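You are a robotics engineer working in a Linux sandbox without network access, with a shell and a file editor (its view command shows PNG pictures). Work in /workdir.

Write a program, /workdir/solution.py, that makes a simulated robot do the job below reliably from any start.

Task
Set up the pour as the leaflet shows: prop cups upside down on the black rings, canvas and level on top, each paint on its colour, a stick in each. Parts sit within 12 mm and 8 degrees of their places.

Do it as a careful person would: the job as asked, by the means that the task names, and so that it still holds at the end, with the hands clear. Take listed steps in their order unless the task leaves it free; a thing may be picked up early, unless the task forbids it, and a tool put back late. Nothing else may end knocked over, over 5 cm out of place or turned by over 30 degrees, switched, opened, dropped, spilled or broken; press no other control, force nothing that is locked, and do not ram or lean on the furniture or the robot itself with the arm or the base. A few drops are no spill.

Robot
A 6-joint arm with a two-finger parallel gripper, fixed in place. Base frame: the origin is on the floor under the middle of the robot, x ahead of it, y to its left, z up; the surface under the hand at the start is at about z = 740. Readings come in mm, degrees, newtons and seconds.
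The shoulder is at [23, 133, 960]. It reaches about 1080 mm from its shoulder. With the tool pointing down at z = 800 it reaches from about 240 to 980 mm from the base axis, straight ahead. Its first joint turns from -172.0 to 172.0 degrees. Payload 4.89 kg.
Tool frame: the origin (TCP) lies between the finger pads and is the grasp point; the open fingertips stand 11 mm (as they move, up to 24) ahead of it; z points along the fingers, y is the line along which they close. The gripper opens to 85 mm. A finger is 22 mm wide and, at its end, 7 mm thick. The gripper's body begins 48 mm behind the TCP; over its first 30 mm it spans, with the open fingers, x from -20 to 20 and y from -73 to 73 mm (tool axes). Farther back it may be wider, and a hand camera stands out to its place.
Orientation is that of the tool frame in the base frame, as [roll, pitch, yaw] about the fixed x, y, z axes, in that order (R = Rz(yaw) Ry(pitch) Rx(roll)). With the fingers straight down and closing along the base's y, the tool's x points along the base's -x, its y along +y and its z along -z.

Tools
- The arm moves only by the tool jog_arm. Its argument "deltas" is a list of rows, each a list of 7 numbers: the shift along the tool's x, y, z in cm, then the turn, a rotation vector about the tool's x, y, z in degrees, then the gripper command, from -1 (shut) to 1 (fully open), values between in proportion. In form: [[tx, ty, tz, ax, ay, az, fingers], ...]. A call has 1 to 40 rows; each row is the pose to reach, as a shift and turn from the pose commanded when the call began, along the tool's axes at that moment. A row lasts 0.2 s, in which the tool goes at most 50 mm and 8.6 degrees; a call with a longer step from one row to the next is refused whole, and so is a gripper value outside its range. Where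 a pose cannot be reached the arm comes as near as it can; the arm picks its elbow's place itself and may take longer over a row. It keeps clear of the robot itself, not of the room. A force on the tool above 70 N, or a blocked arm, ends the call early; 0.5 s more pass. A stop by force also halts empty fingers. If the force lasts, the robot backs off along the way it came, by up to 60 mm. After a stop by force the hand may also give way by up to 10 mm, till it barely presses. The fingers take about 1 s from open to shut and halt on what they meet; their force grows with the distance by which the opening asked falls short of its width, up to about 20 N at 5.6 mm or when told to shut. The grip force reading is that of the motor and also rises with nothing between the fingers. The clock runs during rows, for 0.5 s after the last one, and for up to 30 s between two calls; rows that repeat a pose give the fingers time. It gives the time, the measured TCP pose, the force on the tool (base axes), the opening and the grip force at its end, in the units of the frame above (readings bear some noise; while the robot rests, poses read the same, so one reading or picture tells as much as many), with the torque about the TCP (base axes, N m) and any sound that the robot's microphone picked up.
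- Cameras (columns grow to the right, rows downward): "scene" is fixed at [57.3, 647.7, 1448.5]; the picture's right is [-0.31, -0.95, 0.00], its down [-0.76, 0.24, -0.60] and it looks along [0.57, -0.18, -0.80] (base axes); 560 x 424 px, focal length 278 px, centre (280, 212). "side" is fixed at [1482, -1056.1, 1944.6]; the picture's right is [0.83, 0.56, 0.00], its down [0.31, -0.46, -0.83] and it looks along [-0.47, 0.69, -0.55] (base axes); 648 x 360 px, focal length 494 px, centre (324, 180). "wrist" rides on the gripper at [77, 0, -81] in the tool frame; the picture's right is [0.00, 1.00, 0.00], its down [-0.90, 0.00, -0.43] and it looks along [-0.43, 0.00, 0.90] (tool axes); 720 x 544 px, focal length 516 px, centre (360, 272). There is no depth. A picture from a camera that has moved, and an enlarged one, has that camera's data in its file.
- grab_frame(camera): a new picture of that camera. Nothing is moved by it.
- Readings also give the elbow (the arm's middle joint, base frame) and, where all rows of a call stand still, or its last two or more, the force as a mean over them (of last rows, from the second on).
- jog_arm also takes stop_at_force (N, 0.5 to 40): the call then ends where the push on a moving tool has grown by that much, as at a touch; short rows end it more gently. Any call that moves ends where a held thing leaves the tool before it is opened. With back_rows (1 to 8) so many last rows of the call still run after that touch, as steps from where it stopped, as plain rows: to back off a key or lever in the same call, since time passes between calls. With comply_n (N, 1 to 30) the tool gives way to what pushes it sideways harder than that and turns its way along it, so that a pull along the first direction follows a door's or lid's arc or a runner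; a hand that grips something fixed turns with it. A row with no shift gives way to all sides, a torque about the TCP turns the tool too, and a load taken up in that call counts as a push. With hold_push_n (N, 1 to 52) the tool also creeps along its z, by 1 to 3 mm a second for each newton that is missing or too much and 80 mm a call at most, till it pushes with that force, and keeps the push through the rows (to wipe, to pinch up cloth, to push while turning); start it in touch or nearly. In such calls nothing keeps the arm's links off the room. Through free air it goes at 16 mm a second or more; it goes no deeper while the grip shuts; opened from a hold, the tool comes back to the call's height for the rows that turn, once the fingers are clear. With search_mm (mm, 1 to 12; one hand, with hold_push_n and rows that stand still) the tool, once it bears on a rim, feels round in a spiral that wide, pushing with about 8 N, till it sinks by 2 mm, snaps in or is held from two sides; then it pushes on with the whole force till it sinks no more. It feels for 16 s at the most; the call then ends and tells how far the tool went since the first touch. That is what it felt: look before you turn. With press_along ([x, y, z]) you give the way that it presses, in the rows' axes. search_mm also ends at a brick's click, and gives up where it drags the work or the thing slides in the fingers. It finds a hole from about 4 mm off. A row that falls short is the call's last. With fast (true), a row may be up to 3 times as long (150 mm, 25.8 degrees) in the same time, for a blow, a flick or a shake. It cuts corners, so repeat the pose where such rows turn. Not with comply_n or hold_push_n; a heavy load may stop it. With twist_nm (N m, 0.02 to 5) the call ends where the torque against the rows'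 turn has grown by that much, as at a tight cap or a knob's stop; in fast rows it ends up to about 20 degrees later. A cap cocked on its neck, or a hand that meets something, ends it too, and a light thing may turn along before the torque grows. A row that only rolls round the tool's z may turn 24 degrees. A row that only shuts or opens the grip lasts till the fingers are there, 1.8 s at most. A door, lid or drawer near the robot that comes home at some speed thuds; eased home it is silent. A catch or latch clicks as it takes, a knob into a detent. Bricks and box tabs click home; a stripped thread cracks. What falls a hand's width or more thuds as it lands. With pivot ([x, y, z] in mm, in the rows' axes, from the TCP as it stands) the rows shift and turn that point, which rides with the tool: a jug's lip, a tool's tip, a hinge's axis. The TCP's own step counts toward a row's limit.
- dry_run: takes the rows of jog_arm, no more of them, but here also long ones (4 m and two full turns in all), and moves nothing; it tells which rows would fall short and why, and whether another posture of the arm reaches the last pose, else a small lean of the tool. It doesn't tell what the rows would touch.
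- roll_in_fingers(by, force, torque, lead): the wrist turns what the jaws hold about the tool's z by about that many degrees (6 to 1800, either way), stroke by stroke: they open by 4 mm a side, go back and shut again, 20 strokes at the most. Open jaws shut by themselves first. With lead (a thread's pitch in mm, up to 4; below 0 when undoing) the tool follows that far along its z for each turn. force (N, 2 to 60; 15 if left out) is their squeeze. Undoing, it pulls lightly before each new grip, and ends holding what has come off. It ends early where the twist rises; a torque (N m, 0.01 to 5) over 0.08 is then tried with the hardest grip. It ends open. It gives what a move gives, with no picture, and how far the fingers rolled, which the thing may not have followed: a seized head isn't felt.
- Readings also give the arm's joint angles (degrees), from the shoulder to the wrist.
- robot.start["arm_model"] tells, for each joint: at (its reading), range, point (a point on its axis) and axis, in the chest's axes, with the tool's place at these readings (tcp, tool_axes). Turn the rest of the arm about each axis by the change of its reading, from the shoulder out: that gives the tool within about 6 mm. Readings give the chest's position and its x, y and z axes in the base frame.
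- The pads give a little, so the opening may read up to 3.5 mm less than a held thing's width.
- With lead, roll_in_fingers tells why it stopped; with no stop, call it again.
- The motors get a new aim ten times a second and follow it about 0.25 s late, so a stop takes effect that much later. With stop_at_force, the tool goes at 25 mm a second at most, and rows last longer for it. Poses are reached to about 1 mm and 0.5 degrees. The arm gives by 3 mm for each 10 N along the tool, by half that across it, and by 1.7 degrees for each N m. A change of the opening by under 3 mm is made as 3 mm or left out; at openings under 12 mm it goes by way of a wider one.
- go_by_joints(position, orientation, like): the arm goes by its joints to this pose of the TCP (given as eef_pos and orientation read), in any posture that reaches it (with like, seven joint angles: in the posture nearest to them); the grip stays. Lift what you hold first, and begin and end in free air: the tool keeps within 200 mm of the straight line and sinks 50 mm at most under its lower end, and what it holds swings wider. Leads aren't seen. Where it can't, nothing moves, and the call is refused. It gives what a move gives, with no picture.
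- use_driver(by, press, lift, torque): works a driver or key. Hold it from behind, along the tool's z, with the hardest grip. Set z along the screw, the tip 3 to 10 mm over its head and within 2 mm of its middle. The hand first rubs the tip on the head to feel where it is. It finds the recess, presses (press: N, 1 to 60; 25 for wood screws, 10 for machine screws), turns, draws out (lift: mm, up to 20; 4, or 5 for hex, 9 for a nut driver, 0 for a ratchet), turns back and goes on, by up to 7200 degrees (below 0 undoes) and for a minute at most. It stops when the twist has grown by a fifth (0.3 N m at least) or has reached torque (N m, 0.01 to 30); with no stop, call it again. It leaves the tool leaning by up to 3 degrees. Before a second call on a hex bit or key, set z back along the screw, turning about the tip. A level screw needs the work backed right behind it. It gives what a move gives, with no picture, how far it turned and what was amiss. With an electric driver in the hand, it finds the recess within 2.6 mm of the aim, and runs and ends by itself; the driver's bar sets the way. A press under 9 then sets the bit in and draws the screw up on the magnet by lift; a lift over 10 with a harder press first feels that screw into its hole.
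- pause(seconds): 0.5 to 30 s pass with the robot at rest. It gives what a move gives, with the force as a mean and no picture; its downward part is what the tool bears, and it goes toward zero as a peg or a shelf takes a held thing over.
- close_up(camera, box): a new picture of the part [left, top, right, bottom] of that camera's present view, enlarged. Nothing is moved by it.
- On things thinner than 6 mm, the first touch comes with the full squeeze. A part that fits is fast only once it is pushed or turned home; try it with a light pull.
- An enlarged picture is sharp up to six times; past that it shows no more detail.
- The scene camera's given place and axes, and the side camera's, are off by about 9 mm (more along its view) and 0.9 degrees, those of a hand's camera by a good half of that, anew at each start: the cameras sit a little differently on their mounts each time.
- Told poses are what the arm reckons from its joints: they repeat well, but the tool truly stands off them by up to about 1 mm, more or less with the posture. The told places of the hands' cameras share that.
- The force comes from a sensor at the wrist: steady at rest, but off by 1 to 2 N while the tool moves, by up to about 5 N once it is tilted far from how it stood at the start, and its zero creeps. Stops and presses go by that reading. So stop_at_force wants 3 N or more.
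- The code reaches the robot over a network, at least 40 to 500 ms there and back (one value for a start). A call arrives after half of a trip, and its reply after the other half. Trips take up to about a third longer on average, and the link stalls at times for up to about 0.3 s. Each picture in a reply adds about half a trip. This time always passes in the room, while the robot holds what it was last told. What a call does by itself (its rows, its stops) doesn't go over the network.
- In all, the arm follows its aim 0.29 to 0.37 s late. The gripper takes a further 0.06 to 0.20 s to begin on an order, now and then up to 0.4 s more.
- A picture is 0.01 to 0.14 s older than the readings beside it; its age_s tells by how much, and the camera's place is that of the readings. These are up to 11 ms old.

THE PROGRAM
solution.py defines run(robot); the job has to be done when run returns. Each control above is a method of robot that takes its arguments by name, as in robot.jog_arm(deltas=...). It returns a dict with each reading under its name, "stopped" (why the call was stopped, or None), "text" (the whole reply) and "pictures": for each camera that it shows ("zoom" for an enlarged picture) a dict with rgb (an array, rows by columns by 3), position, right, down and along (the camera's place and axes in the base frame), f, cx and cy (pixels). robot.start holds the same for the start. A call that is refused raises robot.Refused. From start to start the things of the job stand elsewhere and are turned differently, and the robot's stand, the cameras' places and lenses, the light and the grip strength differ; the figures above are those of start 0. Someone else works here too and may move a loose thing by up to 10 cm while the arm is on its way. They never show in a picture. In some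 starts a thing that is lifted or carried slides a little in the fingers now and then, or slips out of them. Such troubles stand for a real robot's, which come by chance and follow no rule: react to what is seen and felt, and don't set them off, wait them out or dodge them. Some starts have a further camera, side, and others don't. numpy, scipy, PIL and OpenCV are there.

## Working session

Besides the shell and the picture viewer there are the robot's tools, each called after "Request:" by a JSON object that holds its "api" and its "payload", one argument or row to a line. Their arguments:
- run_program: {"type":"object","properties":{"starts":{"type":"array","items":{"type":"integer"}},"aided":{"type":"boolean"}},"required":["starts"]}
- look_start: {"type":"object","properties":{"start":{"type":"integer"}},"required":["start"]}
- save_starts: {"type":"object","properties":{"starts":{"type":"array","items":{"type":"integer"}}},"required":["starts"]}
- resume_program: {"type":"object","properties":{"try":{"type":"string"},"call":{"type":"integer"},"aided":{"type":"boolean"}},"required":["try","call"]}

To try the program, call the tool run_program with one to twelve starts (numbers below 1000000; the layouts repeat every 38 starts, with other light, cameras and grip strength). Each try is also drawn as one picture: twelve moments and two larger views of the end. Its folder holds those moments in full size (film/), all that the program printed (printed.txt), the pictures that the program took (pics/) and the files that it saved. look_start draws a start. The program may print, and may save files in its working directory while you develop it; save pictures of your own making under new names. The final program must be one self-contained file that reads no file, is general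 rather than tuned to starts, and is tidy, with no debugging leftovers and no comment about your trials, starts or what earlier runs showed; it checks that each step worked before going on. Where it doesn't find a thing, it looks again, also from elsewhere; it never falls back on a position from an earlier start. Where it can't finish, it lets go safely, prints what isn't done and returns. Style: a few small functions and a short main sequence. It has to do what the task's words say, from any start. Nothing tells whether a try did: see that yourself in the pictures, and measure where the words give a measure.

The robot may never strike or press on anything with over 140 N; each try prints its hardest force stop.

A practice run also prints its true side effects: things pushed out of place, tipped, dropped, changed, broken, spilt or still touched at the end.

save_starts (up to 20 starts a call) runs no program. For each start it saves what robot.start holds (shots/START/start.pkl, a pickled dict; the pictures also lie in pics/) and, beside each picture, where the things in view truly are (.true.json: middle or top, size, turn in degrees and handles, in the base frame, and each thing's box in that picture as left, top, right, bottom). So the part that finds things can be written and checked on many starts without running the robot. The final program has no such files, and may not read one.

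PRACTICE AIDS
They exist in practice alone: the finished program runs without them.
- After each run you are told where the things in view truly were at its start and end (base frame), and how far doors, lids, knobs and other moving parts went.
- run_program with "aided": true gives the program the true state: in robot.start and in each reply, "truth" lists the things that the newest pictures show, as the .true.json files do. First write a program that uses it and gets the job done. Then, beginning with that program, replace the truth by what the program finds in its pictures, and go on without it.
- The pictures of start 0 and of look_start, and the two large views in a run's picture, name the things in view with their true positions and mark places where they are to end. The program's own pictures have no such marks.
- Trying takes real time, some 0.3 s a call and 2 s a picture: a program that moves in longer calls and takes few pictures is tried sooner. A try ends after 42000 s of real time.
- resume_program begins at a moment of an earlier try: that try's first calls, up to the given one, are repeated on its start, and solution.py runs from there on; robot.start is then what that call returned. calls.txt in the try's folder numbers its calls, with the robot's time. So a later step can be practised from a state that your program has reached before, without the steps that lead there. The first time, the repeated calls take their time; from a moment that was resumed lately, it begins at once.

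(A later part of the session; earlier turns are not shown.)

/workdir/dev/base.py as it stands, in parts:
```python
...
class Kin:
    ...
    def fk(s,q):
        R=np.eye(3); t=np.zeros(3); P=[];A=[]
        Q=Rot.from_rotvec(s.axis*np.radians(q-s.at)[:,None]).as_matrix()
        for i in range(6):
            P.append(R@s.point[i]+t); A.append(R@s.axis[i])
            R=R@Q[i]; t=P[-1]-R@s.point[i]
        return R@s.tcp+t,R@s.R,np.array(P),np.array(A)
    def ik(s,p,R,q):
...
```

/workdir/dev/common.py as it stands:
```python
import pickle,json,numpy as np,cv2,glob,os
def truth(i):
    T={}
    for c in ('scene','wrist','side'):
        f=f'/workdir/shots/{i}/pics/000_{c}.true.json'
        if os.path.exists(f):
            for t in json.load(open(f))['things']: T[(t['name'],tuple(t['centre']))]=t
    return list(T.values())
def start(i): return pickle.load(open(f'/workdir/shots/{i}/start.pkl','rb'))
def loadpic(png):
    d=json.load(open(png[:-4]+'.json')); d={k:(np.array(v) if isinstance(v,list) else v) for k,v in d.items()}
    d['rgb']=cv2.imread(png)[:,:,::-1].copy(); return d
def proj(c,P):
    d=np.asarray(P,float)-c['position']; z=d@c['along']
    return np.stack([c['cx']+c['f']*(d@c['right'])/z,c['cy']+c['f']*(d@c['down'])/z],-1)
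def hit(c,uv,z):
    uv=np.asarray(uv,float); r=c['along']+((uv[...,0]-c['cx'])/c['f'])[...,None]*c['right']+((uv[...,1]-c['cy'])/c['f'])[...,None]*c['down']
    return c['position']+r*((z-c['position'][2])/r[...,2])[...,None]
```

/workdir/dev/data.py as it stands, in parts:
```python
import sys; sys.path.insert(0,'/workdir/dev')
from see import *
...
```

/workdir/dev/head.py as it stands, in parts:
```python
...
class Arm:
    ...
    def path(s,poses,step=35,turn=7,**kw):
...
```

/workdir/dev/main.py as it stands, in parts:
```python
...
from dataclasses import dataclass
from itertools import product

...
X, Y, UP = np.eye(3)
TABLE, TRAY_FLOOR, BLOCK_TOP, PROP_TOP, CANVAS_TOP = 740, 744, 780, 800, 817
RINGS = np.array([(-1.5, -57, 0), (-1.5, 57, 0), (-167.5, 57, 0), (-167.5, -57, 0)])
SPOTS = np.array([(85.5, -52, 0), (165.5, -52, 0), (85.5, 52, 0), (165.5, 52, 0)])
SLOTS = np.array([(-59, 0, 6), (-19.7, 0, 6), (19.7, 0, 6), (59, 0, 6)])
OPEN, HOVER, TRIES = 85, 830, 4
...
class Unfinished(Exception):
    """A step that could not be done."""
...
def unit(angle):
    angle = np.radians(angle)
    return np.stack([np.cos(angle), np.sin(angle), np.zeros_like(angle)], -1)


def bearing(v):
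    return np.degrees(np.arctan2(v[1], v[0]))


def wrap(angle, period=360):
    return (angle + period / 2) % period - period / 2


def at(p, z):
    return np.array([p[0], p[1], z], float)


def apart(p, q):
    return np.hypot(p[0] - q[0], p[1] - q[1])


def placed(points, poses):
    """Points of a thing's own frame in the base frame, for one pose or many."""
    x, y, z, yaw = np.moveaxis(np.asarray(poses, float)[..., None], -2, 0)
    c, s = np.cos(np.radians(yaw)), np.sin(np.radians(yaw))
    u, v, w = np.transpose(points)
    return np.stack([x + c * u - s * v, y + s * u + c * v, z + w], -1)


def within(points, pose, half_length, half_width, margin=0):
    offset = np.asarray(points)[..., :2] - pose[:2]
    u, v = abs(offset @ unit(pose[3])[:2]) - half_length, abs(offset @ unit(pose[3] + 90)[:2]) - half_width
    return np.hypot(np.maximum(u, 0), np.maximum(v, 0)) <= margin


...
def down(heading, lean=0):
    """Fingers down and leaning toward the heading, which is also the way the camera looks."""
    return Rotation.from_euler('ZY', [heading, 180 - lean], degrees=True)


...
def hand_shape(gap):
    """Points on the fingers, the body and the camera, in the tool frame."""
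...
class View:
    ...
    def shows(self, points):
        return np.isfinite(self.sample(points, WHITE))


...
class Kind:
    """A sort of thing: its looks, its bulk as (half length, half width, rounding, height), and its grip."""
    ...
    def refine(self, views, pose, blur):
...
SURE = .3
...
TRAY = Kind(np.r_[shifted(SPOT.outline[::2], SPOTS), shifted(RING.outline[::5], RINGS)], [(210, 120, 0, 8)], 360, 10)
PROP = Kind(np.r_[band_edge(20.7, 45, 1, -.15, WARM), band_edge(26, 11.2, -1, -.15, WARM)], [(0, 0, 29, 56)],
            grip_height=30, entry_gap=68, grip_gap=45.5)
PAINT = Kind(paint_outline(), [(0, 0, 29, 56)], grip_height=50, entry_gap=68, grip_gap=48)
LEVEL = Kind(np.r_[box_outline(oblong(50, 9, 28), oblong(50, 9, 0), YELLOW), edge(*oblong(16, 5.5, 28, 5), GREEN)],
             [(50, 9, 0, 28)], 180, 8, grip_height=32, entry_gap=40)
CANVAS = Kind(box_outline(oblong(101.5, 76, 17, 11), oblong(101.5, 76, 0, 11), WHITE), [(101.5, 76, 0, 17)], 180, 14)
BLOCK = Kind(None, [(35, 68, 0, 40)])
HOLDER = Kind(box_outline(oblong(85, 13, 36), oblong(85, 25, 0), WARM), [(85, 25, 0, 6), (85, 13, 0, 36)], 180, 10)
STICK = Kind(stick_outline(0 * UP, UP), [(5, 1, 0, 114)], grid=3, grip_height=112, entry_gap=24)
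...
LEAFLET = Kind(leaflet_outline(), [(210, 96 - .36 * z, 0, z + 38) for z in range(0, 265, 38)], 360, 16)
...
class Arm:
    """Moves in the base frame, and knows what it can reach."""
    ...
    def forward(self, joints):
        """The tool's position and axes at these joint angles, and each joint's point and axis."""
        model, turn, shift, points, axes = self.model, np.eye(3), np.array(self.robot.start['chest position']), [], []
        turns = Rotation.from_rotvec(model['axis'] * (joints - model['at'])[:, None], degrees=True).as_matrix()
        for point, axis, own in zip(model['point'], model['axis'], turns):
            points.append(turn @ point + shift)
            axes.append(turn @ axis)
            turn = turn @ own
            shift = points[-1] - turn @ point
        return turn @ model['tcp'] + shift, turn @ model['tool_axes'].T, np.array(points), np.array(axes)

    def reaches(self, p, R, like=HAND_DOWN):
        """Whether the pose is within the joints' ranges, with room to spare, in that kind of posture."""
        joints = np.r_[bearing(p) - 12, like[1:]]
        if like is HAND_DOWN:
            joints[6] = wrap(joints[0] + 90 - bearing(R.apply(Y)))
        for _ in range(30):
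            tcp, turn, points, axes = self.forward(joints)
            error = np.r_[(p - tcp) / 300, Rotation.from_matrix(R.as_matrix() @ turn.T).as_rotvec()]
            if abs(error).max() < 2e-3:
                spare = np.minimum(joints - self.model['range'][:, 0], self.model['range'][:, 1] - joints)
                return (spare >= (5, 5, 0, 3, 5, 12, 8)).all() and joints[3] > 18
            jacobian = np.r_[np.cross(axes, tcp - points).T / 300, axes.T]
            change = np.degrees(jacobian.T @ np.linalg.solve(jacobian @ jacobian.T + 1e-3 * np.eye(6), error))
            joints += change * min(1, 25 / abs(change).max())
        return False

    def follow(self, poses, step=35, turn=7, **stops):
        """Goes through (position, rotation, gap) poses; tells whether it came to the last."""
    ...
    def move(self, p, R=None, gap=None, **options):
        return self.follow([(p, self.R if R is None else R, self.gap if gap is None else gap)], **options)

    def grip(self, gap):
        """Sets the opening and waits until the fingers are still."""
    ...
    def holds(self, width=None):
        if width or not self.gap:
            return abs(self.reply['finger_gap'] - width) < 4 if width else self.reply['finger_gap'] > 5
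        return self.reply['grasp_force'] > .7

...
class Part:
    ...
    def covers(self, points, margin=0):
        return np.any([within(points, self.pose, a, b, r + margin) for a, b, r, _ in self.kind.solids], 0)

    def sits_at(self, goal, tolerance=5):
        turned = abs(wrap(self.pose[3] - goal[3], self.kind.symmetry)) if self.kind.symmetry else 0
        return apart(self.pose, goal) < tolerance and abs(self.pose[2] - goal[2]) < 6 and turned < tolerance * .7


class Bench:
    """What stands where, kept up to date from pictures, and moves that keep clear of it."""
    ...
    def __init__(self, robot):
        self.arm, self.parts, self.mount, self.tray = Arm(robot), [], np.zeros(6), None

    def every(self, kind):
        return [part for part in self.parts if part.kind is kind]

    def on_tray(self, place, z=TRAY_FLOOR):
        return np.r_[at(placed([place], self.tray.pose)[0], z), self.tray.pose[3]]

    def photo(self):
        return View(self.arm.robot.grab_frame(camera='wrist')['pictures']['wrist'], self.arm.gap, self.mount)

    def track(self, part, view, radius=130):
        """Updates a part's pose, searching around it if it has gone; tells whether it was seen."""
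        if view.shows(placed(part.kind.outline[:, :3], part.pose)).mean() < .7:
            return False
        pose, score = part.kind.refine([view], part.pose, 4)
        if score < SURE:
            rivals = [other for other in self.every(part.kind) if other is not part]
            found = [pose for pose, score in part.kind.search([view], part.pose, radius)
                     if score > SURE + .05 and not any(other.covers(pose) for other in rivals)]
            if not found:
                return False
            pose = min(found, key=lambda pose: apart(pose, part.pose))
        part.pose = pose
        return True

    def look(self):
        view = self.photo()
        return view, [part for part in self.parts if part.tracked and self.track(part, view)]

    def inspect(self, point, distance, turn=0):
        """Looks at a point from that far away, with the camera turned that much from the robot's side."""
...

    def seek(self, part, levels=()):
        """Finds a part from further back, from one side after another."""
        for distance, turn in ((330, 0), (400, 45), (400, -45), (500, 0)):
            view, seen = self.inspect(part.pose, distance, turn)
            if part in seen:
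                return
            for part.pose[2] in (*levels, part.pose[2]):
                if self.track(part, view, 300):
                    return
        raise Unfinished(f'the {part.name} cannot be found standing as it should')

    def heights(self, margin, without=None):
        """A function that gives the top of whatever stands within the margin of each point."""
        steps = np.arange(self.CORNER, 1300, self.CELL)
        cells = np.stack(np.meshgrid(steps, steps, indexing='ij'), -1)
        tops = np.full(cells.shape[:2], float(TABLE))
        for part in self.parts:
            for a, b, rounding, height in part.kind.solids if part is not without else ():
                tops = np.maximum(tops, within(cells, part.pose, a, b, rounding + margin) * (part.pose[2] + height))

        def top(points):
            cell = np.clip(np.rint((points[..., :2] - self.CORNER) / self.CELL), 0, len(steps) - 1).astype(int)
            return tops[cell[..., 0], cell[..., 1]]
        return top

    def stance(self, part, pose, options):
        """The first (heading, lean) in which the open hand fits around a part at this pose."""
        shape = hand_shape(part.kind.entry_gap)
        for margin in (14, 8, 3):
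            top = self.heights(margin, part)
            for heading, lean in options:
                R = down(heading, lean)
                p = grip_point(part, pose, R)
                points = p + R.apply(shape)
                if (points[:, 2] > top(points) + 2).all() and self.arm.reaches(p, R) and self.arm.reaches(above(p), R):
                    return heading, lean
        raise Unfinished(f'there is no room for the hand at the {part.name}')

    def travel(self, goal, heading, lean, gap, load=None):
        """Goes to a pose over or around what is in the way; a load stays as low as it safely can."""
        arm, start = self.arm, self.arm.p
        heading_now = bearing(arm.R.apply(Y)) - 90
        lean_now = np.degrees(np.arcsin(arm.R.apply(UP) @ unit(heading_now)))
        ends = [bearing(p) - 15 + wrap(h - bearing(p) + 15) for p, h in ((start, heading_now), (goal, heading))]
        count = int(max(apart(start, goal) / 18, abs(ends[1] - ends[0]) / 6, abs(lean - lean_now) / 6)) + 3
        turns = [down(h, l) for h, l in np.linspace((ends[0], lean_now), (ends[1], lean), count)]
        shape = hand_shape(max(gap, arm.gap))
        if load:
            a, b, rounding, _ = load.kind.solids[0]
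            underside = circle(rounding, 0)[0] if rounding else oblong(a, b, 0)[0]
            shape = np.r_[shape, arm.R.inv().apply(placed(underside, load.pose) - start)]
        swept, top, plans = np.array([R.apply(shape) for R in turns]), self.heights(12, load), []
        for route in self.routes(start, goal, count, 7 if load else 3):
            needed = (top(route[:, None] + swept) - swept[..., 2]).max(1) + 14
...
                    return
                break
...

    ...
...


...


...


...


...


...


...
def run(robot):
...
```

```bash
            route[:, 2] = np.maximum(route[:, 2], np.max([needed, np.r_[needed[1:], 0], np.r_[0, needed[:-1]]], 0))
            length = np.linalg.norm(np.diff(np.r_[[start], route, [goal]], axis=0), axis=1).sum()
            plans.append((length * (1 + (route[:, 2] - start[2]).mean() / 20 if load else 1), route))
        for _, route in sorted(plans, key=lambda plan: plan[0])[:40]:
            if all(arm.reaches(p, R) for p, R in list(zip(route, turns))[-2:0:-3]):
                poses = [(p, R, gap) for p, R in zip(route, turns)]
                if arm.follow([(route[0], arm.R, arm.gap)] + poses) or load:
                    return
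                break
        raise Unfinished('the way is blocked')

    def routes(self, start, goal, count, choices):
        """The straight way, and detours that stay behind the tray's front edge, over the table."""
        yield along([start, goal], count)
        side, way = unit(bearing(goal - start) + 90), goal - start
        offsets = np.linspace(-25, 25, 2 * choices + 1) * choices
        for (t, u), a, b in product(((.05, .95), (.3, .7)), offsets, offsets):
            corners = [start, start + way * t + side * a, start + way * u + side * b, goal]
            if not self.tray or all((p - self.tray.pose[:3]) @ unit(self.away()) > -120 for p in corners[1:3]):
                yield along(corners, count)

    def away(self, pose=None):
        """The heading across the tray, or another oblong, that points away from the robot."""
        pose = self.tray.pose if pose is None else pose
        return bearing(pose) + wrap(pose[3] + 90 - bearing(pose), 180)


def grip_point(part, pose, R):
    return at(pose, pose[2] + part.kind.grip_height - 10) - R.apply(UP) * 10


def above(p):
    return at(p, max(HOVER, p[2] + 40))


# ---------------------------------------------------------------- finding everything

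def sweep(bench, radius, z, lean):
    """Pictures of the whole table, taken on an arc above everything on it."""
    arm, views = bench.arm, []
    arm.move(at(arm.p, max(arm.p[2], 1060)), gap=OPEN)
    for azimuth in sorted(range(-4, 82, 17), reverse=bearing(arm.p) > 40):
        bench.travel(at(unit(azimuth) * radius, z), azimuth, lean, OPEN)
        views.append(bench.photo())
    return views


def find_tray(bench, views):
    """Finds the tray and calibrates the camera on its marks."""
    guesses = [np.r_[pose[:3] - unit(pose[3] + turn) * SPOTS[:, 0].mean(), pose[3] + turn]
               for pose, _ in PALETTE.search(views, at(bench.MIDDLE, TRAY_FLOOR), 600, 3) for turn in (0, 180)]
    tray = max(guesses, key=lambda guess: len(mark_sightings(views, guess)))
    for turn in (80, -80):
        heading = bench.away(tray) + turn
        bench.travel(at(tray[:3] - unit(heading) * 110, 1060), heading, 0, OPEN)
        views.append(bench.photo())
    bench.mount, tray = calibrate(views, tray)
    bench.tray = Part('tray', TRAY, tray)
    bench.parts.append(bench.tray)


WANTED = (('canvas', CANVAS, BLOCK_TOP, 1), ('prop cup', PROP, TABLE, 4), ('paint cup', PAINT, TABLE, 4),
          ('level', LEVEL, TABLE, 1), ('stick holder', HOLDER, TABLE, 1), ('leaflet', LEAFLET, TABLE, 1))


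def find_parts(bench, views):
    """Adds the parts that the views show to the bench; returns the names of those still missing."""
    for name, kind, z, count in WANTED:
        if len(bench.every(kind)) < count:
            margin = 120 if kind is LEAFLET else 10

            def free(places):
                return ~np.any([part.covers(places, margin) for part in bench.parts], 0)
            for pose, score in kind.search(views, at(bench.MIDDLE, z), 720, 2 * count + 4, free):
                if score > SURE and free(pose) and len(bench.every(kind)) < count:
                    bench.parts.append(Part(name, kind, pose, kind is not LEAFLET))
    return [name for name, kind, _, count in WANTED if len(bench.every(kind)) < count]


def survey(bench):
    """Finds all parts; returns each paint cup with the spot of its colour."""
    views = sweep(bench, 560, 1150, 10)
    find_tray(bench, views)
    if find_parts(bench, views):
        views += sweep(bench, 700, 1080, 15)
        missing = find_parts(bench, views)
        if missing:
            raise Unfinished('not found: ' + ', '.join(missing))
    bench.parts.append(Part('block', BLOCK, bench.every(CANVAS)[0].pose - (0, 0, 40, 0), False))
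    paints = bench.every(PAINT)
    spot_hues = [mean_hue(views, spot + circle(12, 0)[0]) for spot in placed(SPOTS, bench.tray.pose)]
    cup_hues = [mean_hue(views, placed(np.r_[circle(24, 32)[0], circle(10, 42)[0]], cup.pose)) for cup in paints]
    order = linear_sum_assignment(abs(wrap(np.subtract.outer(spot_hues, cup_hues))))[1]
    return [(paints[i], spot) for i, spot in zip(order, SPOTS)]


# ---------------------------------------------------------------- cups and level

def attitudes(bench, pose, headings, leans):
    """(heading, lean) pairs, the most upright and least turned first."""
    now = bearing(bench.arm.R.apply(Y)) - 90
    return sorted(product(headings, leans), key=lambda pair: 6 * abs(pair[1]) + .5 * abs(wrap(pair[0] - now))
                  + .6 * abs(wrap(pair[0] - bearing(pose))))


def hover(bench, part):
    """Brings the open hand over a part until a last look finds it there; returns the hand's attitude."""
    for _ in range(TRIES):
        expected = part.pose.copy()
        headings = expected[3] + np.array([0, 180]) if part.kind.symmetry else bench.away() + np.arange(0, 360, 15)
        heading, lean = bench.stance(part, expected, attitudes(bench, expected, headings, range(-40, 41, 8)))
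        p = above(grip_point(part, expected, down(heading, lean)))
        bench.travel(p, heading, lean, max(part.kind.entry_gap, 60))
        bench.arm.move(p)
        if part not in bench.look()[1]:
            bench.seek(part, [TABLE])
        elif part.sits_at(expected):
            return heading + (wrap(part.pose[3] - expected[3], 180) if part.kind.symmetry else 0), lean
    raise Unfinished(f'the {part.name} cannot be approached')


def take(arm, part, R):
    """Grips a part from above; tells whether it is held."""
    p = grip_point(part, part.pose, R)
    arm.move(at(p, arm.p[2]), R, part.kind.entry_gap)
    if not arm.move(p, step=10, stop_at_force=5):
        return False
    arm.grip(part.kind.grip_gap)
    return arm.holds()


def let_go(arm, gap):
    arm.grip(gap)
    arm.move(above(arm.p), step=15)


def put(bench, part, goal):
    """Carries a cup or the level to its goal, as often as it takes for a look to find it there."""
    arm = bench.arm
    for _ in range(TRIES + 1):
        heading, lean = hover(bench, part)
        if part.sits_at(goal):
            return
        turn = heading - part.pose[3]
        headings = goal[3] + turn + np.array([0, 180]) if part.kind.symmetry else bench.away() + np.arange(0, 360, 15)
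        last, _ = bench.stance(part, goal, attitudes(bench, goal, headings, [lean]))
        p = grip_point(part, goal, down(last, lean))
        if take(arm, part, down(heading, lean)):
            bench.travel(p + 14 * UP, last, lean, arm.gap, part)
            part.pose[:2] = arm.p[:2]
            if arm.holds():
                arm.move(p + 14 * UP, step=15)
                arm.move(p - UP, step=1.5, stop_at_force=3)
                part.pose = goal.copy()
            else:
                part.pose[2] = TABLE
        let_go(arm, part.kind.entry_gap)
    raise Unfinished(f'the {part.name} does not stay in its place')


def put_all(bench, jobs, z=TRAY_FLOOR):
    """Puts parts on their places on the tray, until one look from above finds them all there."""
    for _ in range(TRIES):
        for part, place in jobs:
            if not part.sits_at(bench.on_tray(place, z), 7):
                put(bench, part, bench.on_tray(place, z))
        middle = bench.on_tray(np.mean([place for _, place in jobs], 0), z + 30)
        seen = bench.inspect(middle, 340, bench.away() - bearing(middle))[1]
        for part in [part for part, _ in jobs if part not in seen]:
            bench.seek(part, [TABLE])
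        if all(part.sits_at(bench.on_tray(place, z), 7) for part, place in jobs):
            return
    raise Unfinished(f'the {jobs[0][0].name} does not stay in its place')


def set_props(bench):
    """Fills the rings furthest from the props first, with the nearest props first."""
    props = sorted(bench.every(PROP), key=lambda prop: apart(prop.pose, bench.tray.pose))
    rings = sorted(RINGS, key=lambda ring: -sum(apart(bench.on_tray(ring), prop.pose) for prop in props))
    put_all(bench, list(zip(props, rings)))


# ---------------------------------------------------------------- canvas

def overhang(bench, canvas):
    """How far the canvas lies to the left of its block's middle."""
    return (canvas.pose - bench.every(BLOCK)[0].pose)[:3] @ unit(bench.away(canvas.pose) + 90)


def view_canvas(bench, canvas):
    if canvas not in bench.inspect(canvas.pose, 340, bench.away(canvas.pose) - bearing(canvas.pose))[1]:
        bench.seek(canvas)


def slide_canvas(bench):
    """Pushes the canvas along its block, off the tray and far enough for a finger to pass under it."""
    arm, canvas = bench.arm, bench.every(CANVAS)[0]
    for _ in range(TRIES):
        view_canvas(bench, canvas)
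        if overhang(bench, canvas) > 17:
            return
        heading = bench.away(canvas.pose) + 90
        touch = at(canvas.pose[:3] - unit(heading) * 112.5, BLOCK_TOP + 15)
        bench.travel(at(touch - unit(heading) * 10, HOVER), heading, 0, OPEN)
        if arm.move(touch - unit(heading) * 10, step=10, stop_at_force=5):
            arm.move(touch + unit(heading) * (22 - overhang(bench, canvas)), step=4, stop_at_force=10)
            arm.move(arm.p - unit(heading) * 6)
        arm.move(at(arm.p, HOVER))
    raise Unfinished('the canvas does not slide on its block')


def jaws(bench, pose, offset, skew, tilt, lift, gap, depth=24):
    """The hand on the canvas's near edge, which rests on the lower pad, lifted by so much."""
    heading = bench.away(pose)
    R = down(heading, 90 - tilt) * Rotation.from_euler('ZY', [90, skew], degrees=True)
    rest = pose[:3] - unit(heading) * 76 + unit(heading + 90) * offset + UP * lift
    return rest + R.apply([0, gap / 2, depth - fingertip(gap)]), R, gap


def carry_canvas(bench, canvas, goal):
    """Takes the canvas by its near edge, beside the block, and lays it on the props."""
    arm, pose = bench.arm, canvas.pose
    for skew in range(0, 41, 5):
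        offset = 54 - overhang(bench, canvas) + skew / 4 if pose[2] < PROP_TOP else 0
        grip = (offset, skew)
        if all(arm.reaches(*jaws(bench, where, *grip, 8, lift, OPEN, depth)[:2], HAND_LEVEL)
               for where in (pose, goal) for lift in (-3, 60) for depth in (-20, 24)):
            break
    else:
        raise Unfinished('the canvas is out of reach')
    front, R, _ = jaws(bench, pose, *grip, 8, -3, OPEN, -20)
    entered = (arm.follow([(at(front, 910), R, OPEN), (front, R, OPEN)], 25)
               and arm.follow([jaws(bench, pose, *grip, 8, -3, OPEN)], 8, stop_at_force=6))
    if entered:
        arm.follow([jaws(bench, pose, *grip, 8, min(20, 2.3 * k - 3), OPEN - 5 * k) for k in range(1, 14)])
        arm.move(jaws(bench, pose, *grip, 8, 20, 17)[0], gap=0)
        arm.grip(0)
        if not (arm.holds(17) and arm.move(at(arm.p, 850), step=10)
                and arm.move(*jaws(bench, goal, *grip, 5, 45, 17, 27)[:2], step=20, turn=4) and arm.holds(17)):
            raise Unfinished('the canvas is not held')
        arm.move(jaws(bench, goal, *grip, 5, 21, 17, 27)[0], step=10)
        arm.move(jaws(bench, goal, *grip, 5, 12, 17, 27)[0], step=1, stop_at_force=3)
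        arm.follow([(arm.p + UP * max(0, k - 8), arm.R, 17 + 4 * k) for k in range(1, 12)])
        canvas.pose = goal.copy()
    arm.move(arm.p - arm.R.apply(UP) * 45, step=10)
    p, turn = arm.forward(HAND_LEVEL)[:2]
    arm.follow([(at(arm.p, 880), arm.R, arm.gap), (p, Rotation.from_matrix(turn), OPEN)])


def lay_canvas(bench):
    arm, canvas = bench.arm, bench.every(CANVAS)[0]
    goal, halfway = bench.on_tray(RINGS.mean(0), PROP_TOP), .6 * HAND_DOWN + .4 * HAND_LEVEL
    slide_canvas(bench)
    for prop in bench.every(PROP):
        prop.tracked = False
    bench.tray.tracked = False
    for _ in range(TRIES):
        bench.travel(at(unit(55) * 520, 1120), 55, 0, OPEN)
        arm.swing(halfway, HAND_LEVEL)
        carry_canvas(bench, canvas, goal)
        arm.swing(halfway, HAND_DOWN)
        view_canvas(bench, canvas)
        if canvas.sits_at(goal, 7):
            canvas.tracked = False
            return
    raise Unfinished('the canvas does not lie square on the props')


# ---------------------------------------------------------------- sticks

def draw_stick(bench, sticks):
    """Draws the next stick out of the holder; returns it and the hand's lean."""
    arm, holder = bench.arm, bench.every(HOLDER)[0]
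    for _ in range(TRIES):
        for stick, slot in sticks:
            stick.pose = np.r_[placed([slot], holder.pose)[0], holder.pose[3]]
        stick, heading = sticks[0][0], bench.away(holder.pose)
        lean = next((lean for lean in range(8, 41, 4) if arm.reaches(at(stick.pose, 925), down(heading, lean))), 40)
        p = above(grip_point(stick, stick.pose, down(heading, lean)))
        bench.travel(p, heading, lean, 50)
        arm.move(p)
        pose, score = STICK.search([bench.look()[0]], stick.pose, 9, 1)[0]
        if score > SURE:
            stick.pose = pose
            if take(arm, stick, arm.R) and arm.holds(10) and arm.move(arm.p + UP * 45, step=10):
                stick.pose[2] += 45
                return sticks.pop(0)[0], lean
            let_go(arm, STICK.entry_gap)
        bench.seek(holder)
    raise Unfinished('no stick can be drawn from the holder')


def stand_stick(bench, stick, lean, cup):
    """Lowers the held stick into a cup and leans it on the rim."""
    arm, heading, across = bench.arm, bench.away(), unit(bench.tray.pose[3] + 90)
    foot, sense = cup.pose[:3] + 3 * UP - 11 * across, np.sign(across @ unit(heading))

    def holding(rise, tilt):
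        R = down(heading, lean - sense * tilt)
        axis = UP * np.cos(np.radians(tilt)) + across * np.sin(np.radians(tilt))
        return foot + UP * rise + axis * (STICK.grip_height - 10) - R.apply(UP) * 10, R, 0

    bench.travel(holding(68, 0)[0], heading, lean, 0, stick)
    if arm.holds(10):
        arm.follow([holding(68, 0), holding(14, 0)], 15)
        arm.follow([holding(14 - 2 * k, 5 * k) for k in range(1, 5)])
        arm.follow([holding(0, 20)], 1, stop_at_force=3)
    arm.grip(30)
    arm.move(arm.p + UP * 40, gap=60, step=15)


def add_sticks(bench, cups):
    holder, across = bench.every(HOLDER)[0], unit(bench.tray.pose[3] + 90)
    slots = sorted(SLOTS, key=lambda slot: apart(placed([slot], holder.pose)[0], bench.tray.pose))
    sticks = [(Part('stick', STICK, np.r_[placed([slot], holder.pose)[0], holder.pose[3]], False), slot) for slot in slots]
    for cup in cups:
        stick, lean = draw_stick(bench, sticks)
        stand_stick(bench, stick, lean, cup)
        bench.parts.remove(stick)
        expected = np.r_[cup.pose[:3] + 22 * across, bench.tray.pose[3]]
        pose, score = STIRRER.search([bench.look()[0]], expected, 12)[0]
        if score < SURE:
            raise Unfinished('a stick is not in its cup')
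        bench.parts.append(Part('stick', STIRRER, pose, False))


# ---------------------------------------------------------------- the job

def run(robot):
    bench = Bench(robot)
    try:
        paints = survey(bench)
        slide_canvas(bench)
        set_props(bench)
        lay_canvas(bench)
        put_all(bench, [(bench.every(LEVEL)[0], RINGS.mean(0))], CANVAS_TOP)
        put_all(bench, paints)
        add_sticks(bench, [cup for cup, _ in paints])
        print('The pour is set up.')
    except (Unfinished, robot.Refused) as trouble:
        print(f'Not done: {trouble}')
    bench.arm.move(at(bench.arm.p, max(bench.arm.p[2], 960)))
E
```

```text
(no output)
```

```bash
cd /workdir; python - <<'E'
s=open('dev/main.py').read()
def rep(a,b,n=1):
    global s
    assert s.count(a)>=1,a
    s=s.replace(a,b)
rep('''def within(''','''def riding(pose, place):
    """The pose of something that stands at this place on a thing."""
    return np.r_[placed([place], pose)[0], pose[3]]


def within(''')
rep('''        self.arm, self.parts, self.mount, self.tray = Arm(robot), [], np.zeros(6), None
''','''        self.arm, self.parts, self.mount, self.tray = Arm(robot), [], np.zeros(6), None
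        self.full_slots = list(SLOTS)
''')
rep('''        return np.r_[at(placed([place], self.tray.pose)[0], z), self.tray.pose[3]]
''','''        return riding(self.tray.pose, place + UP * (z - TRAY_FLOOR))

    def sticks(self):
        return [Part('stick', STICK, riding(holder.pose, slot)) for holder in self.every(HOLDER) for slot in self.full_slots]
''')
rep('''        for part in self.parts:
            for a, b''','''        for part in self.parts + self.sticks():
            for a, b''')
rep('''def draw_stick(bench, sticks):''','def draw_stick(bench):')
rep('''        for stick, slot in sticks:
            stick.pose = np.r_[placed([slot], holder.pose)[0], holder.pose[3]]
        stick, heading = sticks[0][0], bench.away(holder.pose)
''','''        bench.full_slots.sort(key=lambda slot: apart(riding(holder.pose, slot), bench.tray.pose))
        stick, heading = bench.sticks()[0], bench.away(holder.pose)
''')
rep('''                return sticks.pop(0)[0], lean
''','''                del bench.full_slots[0]
                return stick, lean
''')
rep('''    holder, across = bench.every(HOLDER)[0], unit(bench.tray.pose[3] + 90)
    slots = sorted(SLOTS, key=lambda slot: apart(placed([slot], holder.pose)[0], bench.tray.pose))
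    sticks = [(Part('stick', STICK, np.r_[placed([slot], holder.pose)[0], holder.pose[3]], False), slot) for slot in slots]
    for cup in cups:
        stick, lean = draw_stick(bench, sticks)
        stand_stick(bench, stick, lean, cup)
        bench.parts.remove(stick)
        expected = np.r_[cup.pose[:3] + 22 * across, bench.tray.pose[3]]
''','''    for cup in cups:
        stand_stick(bench, *draw_stick(bench), cup)
        expected = riding(np.r_[cup.pose[:3], bench.tray.pose[3]], 22 * Y)
''')
open('dev/main.py','w').write(s)
E
cat > dev/fake.py <<'E'
import sys,pickle,time,traceback; sys.path.insert(0,'/workdir/dev')
import numpy as np, main as M
from main import *
from base import Kin
from common import truth,start
np.set_printoptions(precision=0,suppress=True,linewidth=200)
K6=[0,1,3,4,5,6]
class Fake:
    class Refused(Exception): pass
    def __init__(s,i):
        s.start=start(i); s.k=Kin(s.start); s.q=np.array(s.start['joint angles'])[K6]; s.gap=85; s.notes=[]; s.rows=0; s.spare=np.full(6,999.)
    def reply(s):
        p,R,_,_=s.k.fk(s.q); g=s.gap
        if g<1: g=17 if abs(R[2,2])<.5 else 10 if p[2]>850 and s.stick else 18
        return dict(eef_pos=p,orientation=Rotation.from_matrix(R).as_euler('xyz',degrees=True),stopped=None,finger_gap=g,grasp_force=5)
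    stick=False
    def jog_arm(s,deltas,**kw):
        p0,R0,_,_=s.k.fk(s.q); last=np.zeros(7); assert len(deltas)<=40
        for d in np.array(deltas):
            assert np.linalg.norm(d[:3]-last[:3])<5 and (Rotation.from_rotvec(last[3:6],degrees=True).inv()*Rotation.from_rotvec(d[3:6],degrees=True)).magnitude()<np.radians(8.6); last=d
            p=p0+R0@d[:3]*10; R=R0@Rotation.from_rotvec(d[3:6],degrees=True).as_matrix(); q=s.k.ik(p,R,s.q); s.gap=(d[6]+1)*42.5; s.rows+=1
            if q is None or (q<s.k.range[:,0]).any() or (q>s.k.range[:,1]).any():
                s.notes.append(('short',[f.name for f in traceback.extract_stack()[-5:-2]],p,q)); break
            s.spare=np.minimum(s.spare,np.minimum(q-s.k.range[:,0],s.k.range[:,1]-q)); s.q=q
        return s.reply()
    def pause(s,seconds): return s.reply()
    def go_by_joints(s,position,orientation,like): s.q=np.array(like)[K6]; return s.reply()
def one(i):
    r=Fake(i); T=truth(i); L=[]
    def survey(b):
        M.sweep(b,560,1150,10)
        for key,name,kind,z in (('tray','tray',TRAY,744),('blank','canvas',CANVAS,780),('prop','prop',PROP,740),('banded','paint',PAINT,740),('level','level',LEVEL,740),('holder','holder',HOLDER,740),('leaflet','leaflet',LEAFLET,740)):
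            for t in T:
                if key in t['name']: b.parts.append(Part(name,kind,np.array([*t['centre'][:2],z,t['yaw']])))
        b.tray=b.parts[0]
        for turn in (80,-80):
            h=b.away()+turn; b.travel(at(b.tray.pose[:3]-unit(h)*110,1060),h,0,OPEN)
        b.parts.append(Part('block',BLOCK,b.every(CANVAS)[0].pose-(0,0,40,0),False))
        c=b.every(CANVAS)[0]; c.pose[:3]+=22*unit(b.away(c.pose)+90)
        if not b.every(HOLDER):
            st=[t for t in T if 'stir' in t['name']]
            b.parts.append(Part('holder',HOLDER,np.r_[np.mean([t['centre'][:2] for t in st],0),740,st[0]['yaw']] if st else np.array([800,300,740,-45.])))
        return list(zip(b.every(PAINT),SPOTS))
    M.survey=survey; Bench.photo=lambda s:None; Bench.track=lambda *a:True
    def search(k,v,c,*a): r.stick=True; return [(c.copy(),1)]
    Kind.search=search
    st=Bench.stance; tr=Bench.travel; jw=M.jaws
    def stance(b,part,pose,o):
        h,l=st(b,part,pose,o)
        if l or abs(wrap(h-bearing(pose)))>60: L.append('%s:%d/%d'%(part.name[:3],wrap(h-bearing(pose)),l))
        return h,l
    sk=[]
    def jaws(b,pose,off,skew,*a): sk.append(skew); return jw(b,pose,off,skew,*a)
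    Bench.stance=stance; M.jaws=jaws; t0=time.time()
    print(i,end=' '); M.run(r); Bench.stance=st; M.jaws=jw
    print('   %.0fs rows'%(time.time()-t0),r.rows,'skew',sk[-1:],'spare',r.spare,' '.join(dict.fromkeys(L)),r.notes[:2] or '',flush=True)
for i in map(int,sys.argv[1:]): one(i)
E
(python dev/fake.py $(seq 0 2 37) > /tmp/a.txt 2>&1 &  python dev/fake.py $(seq 1 2 37) > /tmp/b.txt 2>&1; wait); cat /tmp/a.txt /tmp/b.txt | cut -c1-330
```

```text
0 The pour is set up.
   12s rows 1442 skew [0] spare [88. 38. 17. 83. 44. 72.] pro:86/0 pro:86/16 pro:2/8 pro:0/8 lev:72/0 lev:80/0 
2 The pour is set up.
   12s rows 1400 skew [0] spare [75. 39. 15. 83. 14. 71.] pro:62/0 lev:61/0 lev:85/0 pai:-6/8 pai:-43/8 
4 Not done: there is no room for the hand at the level
   5s rows 676 skew [0] spare [88. 42. 18. 83. 43. 70.] pro:64/0 pro:5/8 pro:6/8 
6 The pour is set up.
   12s rows 1411 skew [0] spare [97. 41.  9. 83. 61. 62.] pro:49/-16 pro:13/-16 pro:86/0 lev:-85/0 pai:11/16 pai:-38/16 
8 The pour is set up.
   12s rows 1414 skew [15] spare [68. 50.  8. 83. 16. 78.] lev:-76/0 lev:-104/0 
10 The pour is set up.
   11s rows 1421 skew [0] spare [85. 37. 18. 83. 46. 81.] pro:-2/16 pro:10/16 pro:-9/8 pro:55/8 lev:78/0 
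12 The pour is set up.
   12s rows 1407 skew [0] spare [90. 37. 17. 83. 44. 67.] pro:83/0 pro:83/8 lev:-88/0 pai:-30/8 pai:-45/8 
14 The pour is set up.
   12s rows 1661 skew [0] spare [77. 36. 11. 83. 32. 76.] pro:-58/-16 pro:-7/-16 lev:85/0 lev:89/0 pai:-65/0 pai:7/8 pai:-69/8 pai:-69/0 
16 The pour is set up.
   11s rows 1524 skew [10] spare [62. 44.  6. 81. 12. 71.] lev:-100/0 lev:-96/0 
18 The pour is set up.
   11s rows 1415 skew [0] spare [83. 38. 19. 83. 38. 79.] pro:-51/-8 pro:-1/-8 pro:-10/8 pro:1/8 lev:-63/0 lev:-97/0 pai:-1/8 pai:-54/8 
20 Not done: there is no room for the hand at the prop
   4s rows 457 skew [] spare [ 94.  35.  10. 131.  79.  84.] pro:2/32 
22 The pour is set up.
   12s rows 1412 skew [0] spare [73. 41. 24. 83. 23. 75.] pro:-2/16 pro:1/16 lev:-95/0 
24 The pour is set up.
   11s rows 1435 skew [0] spare [76. 34. 18. 83. 29. 75.] pro:-5/16 pro:3/16 lev:-69/0 lev:-95/0 pai:-7/8 pai:-28/8 pai:0/8 pai:-52/8 
26 The pour is set up.
   11s rows 1420 skew [0] spare [69. 52.  2. 83. 19. 64.] lev:63/0 lev:88/0 
28 The pour is set up.
   12s rows 1710 skew [0] spare [88. 36. 18. 80. 39. 58.] pro:-4/8 pro:7/8 lev:95/0 lev:107/0 pai:39/8 pai:42/8 
30 The pour is set up.
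   12s rows 1416 skew [0] spare [75. 52.  4. 83. 28. 62.] lev:81/0 lev:92/0 
32 The pour is set up.
   13s rows 1429 skew [0] spare [68. 41. 21. 83. 17. 78.] lev:-101/0 
34 The pour is set up.
   12s rows 1414 skew [0] spare [78. 34. 19. 77. 12. 80.] pro:-28/8 pro:-3/8 pro:4/16 pro:42/16 lev:-99/0 pai:1/8 pai:-33/8 
36 Not done: there is no room for the hand at the prop
   4s rows 461 skew [] spare [ 97.  36.   8. 116.  78.  72.] pro:4/16 pro:3/16 pro:0/24 [('short', ['one', 'run', 'move'], array([431., 929., 960.]), None)]
1 Not done: there is no room for the hand at the prop
   4s rows 457 skew [] spare [ 96.  38.   5. 123.  77.  83.] pro:-3/8 pro:3/8 pro:-5/8 pro:50/8 pro:12/24 
3 The pour is set up.
   11s rows 1408 skew [0] spare [76. 52. 16. 83. 24. 73.] lev:86/0 lev:82/0 
5 The pour is set up.
   12s rows 1434 skew [0] spare [79. 41. 18. 83. 38. 75.] pro:72/0 pro:9/8 pro:-29/8 lev:81/0 
7 The pour is set up.
   11s rows 1386 skew [0] spare [93. 38. 28. 83. 59. 77.] pro:-47/-8 pro:1/-8 pro:-2/8 pro:1/8 pro:-8/16 pro:4/16 lev:82/0 lev:84/0 pai:-7/24 pai:-62/24 
9 The pour is set up.
   11s rows 1406 skew [0] spare [91. 40. 20. 83. 51. 74.] pro:35/-16 pro:0/-16 lev:90/0 lev:83/0 pai:-26/8 pai:-52/8 
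11 The pour is set up.
   11s rows 1421 skew [0] spare [88. 36. 19. 83. 50. 77.] pro:-8/8 pro:0/8 pro:-1/8 pro:46/8 lev:-96/0 pai:24/24 pai:52/24 
13 The pour is set up.
   11s rows 1709 skew [0] spare [70. 45. 21. 83. 37. 65.] lev:-71/0 
15 The pour is set up.
   11s rows 1685 skew [0] spare [72. 37. 13. 83. 12. 75.] lev:77/0 lev:89/0 pai:-64/0 
17 The pour is set up.
   12s rows 1442 skew [0] spare [74. 40. 31. 83. 29. 84.] pro:-8/16 pro:0/16 pro:9/16 lev:74/0 
19 The pour is set up.
   12s rows 1377 skew [0] spare [76. 44. 24. 83. 39. 79.] pro:20/-8 pro:10/-8 pro:3/8 pro:13/8 lev:78/0 
21 The pour is set up.
   13s rows 1413 skew [0] spare [90. 38. 17. 83. 50. 67.] pro:0/16 pro:8/16 lev:-64/0 lev:-89/0 
23 The pour is set up.
   12s rows 1394 skew [0] spare [82. 39. 18. 83. 29. 72.] pro:63/0 lev:-93/0 
25 The pour is set up.
   11s rows 1425 skew [0] spare [66. 45. 15. 83. 16. 71.] lev:85/0 
27 The pour is set up.
   11s rows 1399 skew [0] spare [85. 39. 20. 83. 27. 64.] pro:-67/0 pro:-3/16 pro:28/16 lev:87/0 lev:95/0 
29 The pour is set up.
   12s rows 1458 skew [0] spare [85. 43. 12. 83. 52. 67.] pro:67/0 lev:-89/0 
31 The pour is set up.
   12s rows 1446 skew [0] spare [79. 35. 16. 83. 40. 79.] pro:-7/16 pro:-42/16 lev:79/24 lev:69/24 lev:69/0 pai:-6/16 pai:44/16 
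33 Not done: there is no room for the hand at the prop
   5s rows 446 skew [] spare [ 98.  38.  18. 129.  69.  79.] pro:42/-16 pro:0/-16 pro:0/16 pro:-5/32 
35 The pour is set up.
   13s rows 1504 skew [0] spare [89. 30. 16. 83. 41. 63.] pro:-10/16 pro:-1/16 lev:86/0 lev:95/0 pai:-31/16 pai:-53/16 pai:-10/32 pai:48/32 
37 The pour is set up.
   12s rows 1431 skew [0] spare [81. 40. 21. 83. 42. 72.] lev:-69/0 lev:-93/0 
```

```bash
cd /workdir; sed -i 's/ and joints\[3\] > 18/ and joints[3] > 10/; s/band_edge(26, 11.2, -1, -.15, WARM)\], \[(0, 0, 29, 56)\]/band_edge(26, 11.2, -1, -.15, WARM)], [(0, 0, 29, 25), (0, 0, 24, 56)]/' dev/main.py; python dev/fake.py 4 20 36 1 33 | cut -c1-300; python - <<'E'
import sys; sys.path.insert(0,'/workdir/dev')
from common import *
for t in truth(4): print(t['name'],t['centre'],t['yaw'])
for i in range(38):
    l=[t for t in truth(i) if 'level' in t['name']][0]; c=l['centre']; print(i,'r %d rel %d'%(np.hypot(c[0]-60,c[1]),(l['yaw']-np.degrees(np.arctan2(c[1],c[0]-60))+90)%180-90),'far prop %d paint %d'%tuple(max(np.hypot(t['centre'][0]-60,t['centre'][1]) for t in truth(i) if n in t['name']) for n in ('prop','banded')),end=' | ')
E
```

```text
4 Not done: there is no room for the hand at the level
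   5s rows 676 skew [0] spare [88. 42. 18. 83. 43. 70.] pro:64/0 pro:5/8 pro:6/8 
20 Not done: there is no room for the hand at the prop
   5s rows 457 skew [] spare [ 94.  35.  10. 131.  79.  84.] pro:2/32 
36 Not done: there is no room for the hand at the prop
   5s rows 461 skew [] spare [ 97.  36.   8. 116.  78.  72.] pro:-10/16 pro:3/16 pro:0/24 [('short', ['one', 'run', 'move'], array([431., 929., 960.]), None)]
1 Not done: there is no room for the hand at the prop
   5s rows 460 skew [] spare [ 96.  32.   5. 136.  77.  83.] pro:12/24 [('short', ['put_all', 'put', 'travel'], array([301., 895., 784.]), None)]
33 Not done: there is no room for the hand at the prop
   5s rows 445 skew [] spare [ 98.  38.  18. 129.  79.  79.] pro:-62/-8 pro:0/-8 pro:0/16 pro:-5/32 
marked pouring tray [513.0, 402.0, 746.0] -47.0
empty prop cup [476.0, 692.0, 768.0] -36.0
empty prop cup [346.0, 686.0, 768.0] -21.0
empty prop cup [419.0, 753.0, 768.0] -66.0
empty prop cup [362.0, 867.0, 768.0] -80.0
oblong blank canvas [261.0, 567.0, 788.0] -46.0
pocket level [883.0, 326.0, 754.0] -44.0
pink banded cup [761.0, 177.0, 768.0] -98.0
short stir stick [812.0, 291.0, 803.0] -43.0
blue banded cup [776.0, 444.0, 768.0] -41.0
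purple banded cup [808.0, 14.0, 768.0] -52.0
teal banded cup [941.0, 364.0, 768.0] 150.0
0 r 782 rel 70 far prop 932 paint 907 | 1 r 651 rel -12 far prop 998 paint 1007 | 2 r 768 rel 58 far prop 839 paint 937 | 3 r 779 rel 84 far prop 838 paint 744 | 4 r 885 rel -65 far prop 918 paint 953 | 5 r 768 rel 28 far prop 923 paint 717 | 6 r 832 rel -54 far prop 887 paint 956 | 7 r 879 rel 79 far prop 950 paint 988 | 8 r 761 rel -80 far prop 849 paint 786 | 9 r 866 rel 89 far prop 891 paint 927 | 10 r 853 rel 51 far prop 967 paint 880 | 11 r 902 rel -42 far prop 941 paint 983 | 12 r 849 rel -21 far prop 888 paint 936 | 13 r 814 rel 51 far prop 841 paint 881 | 14 r 809 rel 83 far prop 878 paint 944 | 15 r 822 rel 74 far prop 878 paint 825 | 16 r 794 rel 77 far prop 882 paint 826 | 17 r 827 rel 51 far prop 955 paint 736 | 18 r 905 rel -64 far prop 925 paint 919 | 19 r 807 rel 44 far prop 912 paint 873 | 20 r 860 rel -84 far prop 1027 paint 917 | 21 r 460 rel -67 far prop 870 paint 879 | 22 r 824 rel -52 far prop 947 paint 872 | 23 r 882 rel -29 far prop 885 paint 906 | 24 r 823 rel -71 far prop 976 paint 917 | 25 r 836 rel 34 far prop 878 paint 790 | 26 r 744 rel 60 far prop 836 paint 819 | 27 r 865 rel 84 far prop 957 paint 795 | 28 r 849 rel -86 far prop 942 paint 926 | 29 r 885 rel -19 far prop 882 paint 769 | 30 r 743 rel 79 far prop 803 paint 846 | 31 r 928 rel 77 far prop 947 paint 964 | 32 r 789 rel -37 far prop 894 paint 825 | 33 r 917 rel -73 far prop 1017 paint 737 | 34 r 857 rel -16 far prop 975 paint 936 | 35 r 834 rel 84 far prop 946 paint 1029 | 36 r 845 rel -89 far prop 1004 paint 939 | 37 r 709 rel -70 far prop 887 paint 902 | 
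```

```bash
cd /workdir; python - <<'E'
s=open('dev/main.py').read()
def rep(a,b):
    global s
    assert s.count(a)==1,(s.count(a),a)
    s=s.replace(a,b)
def between(a,b,new):
    global s
    i=s.index(a); j=s.index(b,i); s=s[:i]+new+s[j:]
rep("grip_height=32, entry_gap=40","grip_height=38, entry_gap=32")
between("    def track(self","    def look(self",'''    def ground(self, point):
        """The height of the surface on which a thing at this point would stand."""
        if any(canvas.covers(point) and canvas.pose[2] == PROP_TOP for canvas in self.every(CANVAS)):
            return CANVAS_TOP
        return TRAY_FLOOR if self.tray.covers(point) else TABLE

    def relocate(self, part, views, centre, radius):
        """Searches for a part that is not where it was; tells whether it was found."""
        rivals = [other for other in self.every(part.kind) if other is not part]
        found = [pose for pose, score in part.kind.search(views, centre, radius, 8)
                 if score > SURE + .05 and not any(other.covers(pose) for other in rivals)]
        if found:
            part.pose = min(found, key=lambda pose: apart(pose, centre))
            if part.kind.grip_height:
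                part.pose[2] = self.ground(part.pose)
        return bool(found)

    def track(self, part, view):
        """Updates the pose of a part that the view should show; tells whether it was seen."""
        if view.shows(placed(part.kind.outline[:, :3], part.pose)).mean() < .7:
            return False
        pose, score = part.kind.refine([view], part.pose, 4)
        if score < SURE:
            return self.relocate(part, [view], part.pose, 130)
        part.pose = pose
        return True

''')
between("    def seek(self","    def heights(self",'''    def sweep(self, radius, z, lean):
        """Pictures of the whole table, taken on an arc above everything on it."""
        views = []
        for azimuth in sorted(range(-4, 82, 17), reverse=bearing(self.arm.p) > 40):
            self.travel(at(unit(azimuth) * radius, z), azimuth, lean, OPEN)
            views.append(self.photo())
        return views

    def seek(self, part):
        """Finds a part from further back, then from either side, then anywhere on the table."""
        for distance, turn in ((330, 0), (400, 45), (400, -45)):
            view, seen = self.inspect(part.pose, distance, turn)
            if part in seen or self.relocate(part, [view], part.pose, 300):
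                return
        if not self.relocate(part, self.sweep(560, 1150, 10), at(part.pose, TABLE), 800):
            raise Unfinished(f'the {part.name} cannot be found standing as it should')

''')
between("    def stance(self","    def travel(self",'''    def stances(self, part, pose, headings, leans):
        """Each (heading, lean) in which the open hand fits around a part at this pose, the roomiest and plainest first."""
        shape, now = hand_shape(part.kind.entry_gap), bearing(self.arm.R.apply(Y)) - 90
        options = sorted(product(headings, leans), key=lambda pair: 6 * abs(pair[1]) + .5 * abs(wrap(pair[0] - now))
                         + .6 * abs(wrap(pair[0] - bearing(pose))))
        for margin in (14, 8, 3):
            top = self.heights(margin, part)
            for heading, lean in options:
                R = down(heading, lean)
                p = grip_point(part, pose, R)
                points = p + R.apply(shape)
                if (points[:, 2] > top(points) + 2).all() and self.arm.reaches(p, R) and self.arm.reaches(above(p), R):
                    yield heading, lean

''')
rep('''        turns = [down(h, l) for h, l in np.linspace((ends[0], lean_now), (ends[1], lean), count)]
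''','''        progress = np.linspace(0, 1, count) ** 2
        if np.hypot(*goal[:2]) > np.hypot(*start[:2]):
            progress = 1 - progress[::-1]
        turns = [down(ends[0] + t * (ends[1] - ends[0]), lean_now + t * (lean - lean_now)) for t in progress]
''')
between("        for _, route in sorted(plans","    def routes",'''        for _, route in sorted(plans, key=lambda plan: plan[0])[:60]:
            if all(arm.reaches(p, R) for p, R in zip(route[1:], turns[1:])):
                poses = [(route[0], arm.R, arm.gap)] + [(p, R, gap) for p, R in zip(route, turns)]
                if arm.follow(poses) or load and not arm.holds():
                    return
                break
        raise Unfinished('the way is blocked')

''')
between("def sweep(bench","def find_tray","")
rep("views = sweep(bench, 560, 1150, 10)","bench.arm.move(at(bench.arm.p, max(bench.arm.p[2], 1060)), gap=OPEN)\n    views = bench.sweep(560, 1150, 10)")
rep("views += sweep(bench, 700","views += bench.sweep(700")
between("def attitudes(","def take(",'''def plan_grip(bench, part, goal):
    """Headings at the part and at its goal, and one lean for both, so that the part arrives upright."""
    def headings(pose):
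        return pose[3] + np.array([0, 180]) if part.kind.symmetry else bench.away() + np.arange(0, 360, 15)

    at_goal = cache(lambda lean: next(bench.stances(part, goal, headings(goal), [lean]), None))
    for heading, lean in bench.stances(part, part.pose, headings(part.pose), range(-40, 41, 8)):
        if at_goal(lean):
            return heading, at_goal(lean)[0], lean
    raise Unfinished(f'there is no room for the hand at the {part.name}')


def hover(bench, part, goal):
    """Brings the open hand over a part until a last look finds it there; returns the plan for the grip."""
    for _ in range(TRIES):
        expected = part.pose.copy()
        first, last, lean = plan_grip(bench, part, goal)
        p = above(grip_point(part, expected, down(first, lean)))
        bench.travel(p, first, lean, max(part.kind.entry_gap, 60))
        bench.arm.move(p)
        if part not in bench.look()[1]:
            bench.seek(part)
        elif part.sits_at(expected):
            return first + (wrap(part.pose[3] - expected[3], 180) if part.kind.symmetry else 0), last, lean
    raise Unfinished(f'the {part.name} cannot be approached')


''')
between("        heading, lean = hover(bench, part)","        let_go(arm, part.kind.entry_gap)",'''        first, last, lean = hover(bench, part, goal)
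        if part.sits_at(goal):
            return
        if take(arm, part, down(first, lean)):
            p = grip_point(part, goal, down(last, lean))
            bench.travel(p + 14 * UP, last, lean, arm.gap, part)
            if arm.holds():
                arm.move(p + 14 * UP, step=15)
                arm.move(p - UP, step=1.5, stop_at_force=3)
                part.pose = goal.copy()
            else:
                part.pose[:3] = at(arm.p, bench.ground(arm.p))
''')
rep("            bench.seek(part, [TABLE])\n        if all","            bench.seek(part)\n        if all")
between("def set_props(","    put_all(bench, list(zip",'''def set_props(bench):
    """The nearest props, which need the least lean, go to the rings with the least room."""
    props = sorted(bench.every(PROP), key=lambda prop: np.hypot(*prop.pose[:2]))
    rings = sorted(RINGS, key=lambda ring: apart(bench.on_tray(ring), bench.every(CANVAS)[0].pose))
''')
rep("from itertools","from functools import cache\nfrom itertools")
open('dev/main.py','w').write(s)
s=open('dev/fake.py').read()
s=s.replace("M.sweep(b,560,1150,10)","b.sweep(560,1150,10)").replace("st=Bench.stance;","st=M.plan_grip;").replace("Bench.stance=stance","M.plan_grip=stance").replace("Bench.stance=st","M.plan_grip=st")
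i=s.index("    def stance"); j=s.index("    sk=[]")
s=s[:i]+'''    def stance(b,part,goal):
        h,h2,l=st(b,part,goal)
        if abs(l)>8 and not part.sits_at(goal): L.append('%s:%d>%d/%d'%(part.name[:3],wrap(h-bearing(part.pose)),wrap(h2-bearing(goal)),l))
        return h,h2,l
'''+s[j:]
open('dev/fake.py','w').write(s)
E
cat > dev/fakeall.sh <<'E'
cd /workdir; (python dev/fake.py $(seq 0 2 37) > /tmp/a.txt 2>&1 &  python dev/fake.py $(seq 1 2 37) > /tmp/b.txt 2>&1; wait); cat /tmp/a.txt /tmp/b.txt | sed -z 's/ The pour is set up.\n//g' | sed 's/rows [0-9]* //; s/spare \[[^]]*\]//' | cut -c1-250
E
bash dev/fakeall.sh
```

```text
0   14s skew [0]   
2   14s skew [0]   
4   15s skew [0]  pai:6>-42/16 
6   15s skew [0]  pro:49>-78/-16 pai:11>51/16 
8   15s skew [15]   
10   15s skew [0]  pro:-2>10/16 
12   16s skew [0]   
14   15s skew [0]  pro:-58>5/-16 
16   15s skew [10]   
18   13s skew [0]   
20 Not done: there is no room for the hand at the prop
   9s skew []   
22   14s skew [0]   
24   14s skew [0]  pro:-5>1/16 
26   13s skew [0]   
28   13s skew [0]   
30   13s skew [0]   
32   13s skew [0]   
34   13s skew [0]  pro:4>12/16 
36 Not done: there is no room for the hand at the prop
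   9s skew []  pro:4>4/16 
1 Not done: there is no room for the hand at the prop
   10s skew []   
3   14s skew [0]   
5   15s skew [0]   
7   15s skew [0]  pai:-7>-62/24 
9   15s skew [0]  pro:35>0/-16 
11   15s skew [0]  pai:9>37/16 
13   16s skew [0]   
15   16s skew [0]   
17   16s skew [0]  pro:0>5/16 pro:-8>6/16 
19   14s skew [0]   
21   13s skew [0]   
23   13s skew [0]   
25   14s skew [0]   
27   13s skew [0]  pro:-3>-3/16 
29   13s skew [0]   
31   13s skew [0]  lev:79>69/16 pai:8>44/16 
33 Not done: there is no room for the hand at the prop
   9s skew []  pro:0>0/16 
35   13s skew [0]  pai:-10>33/32 
37   13s skew [0]   
```

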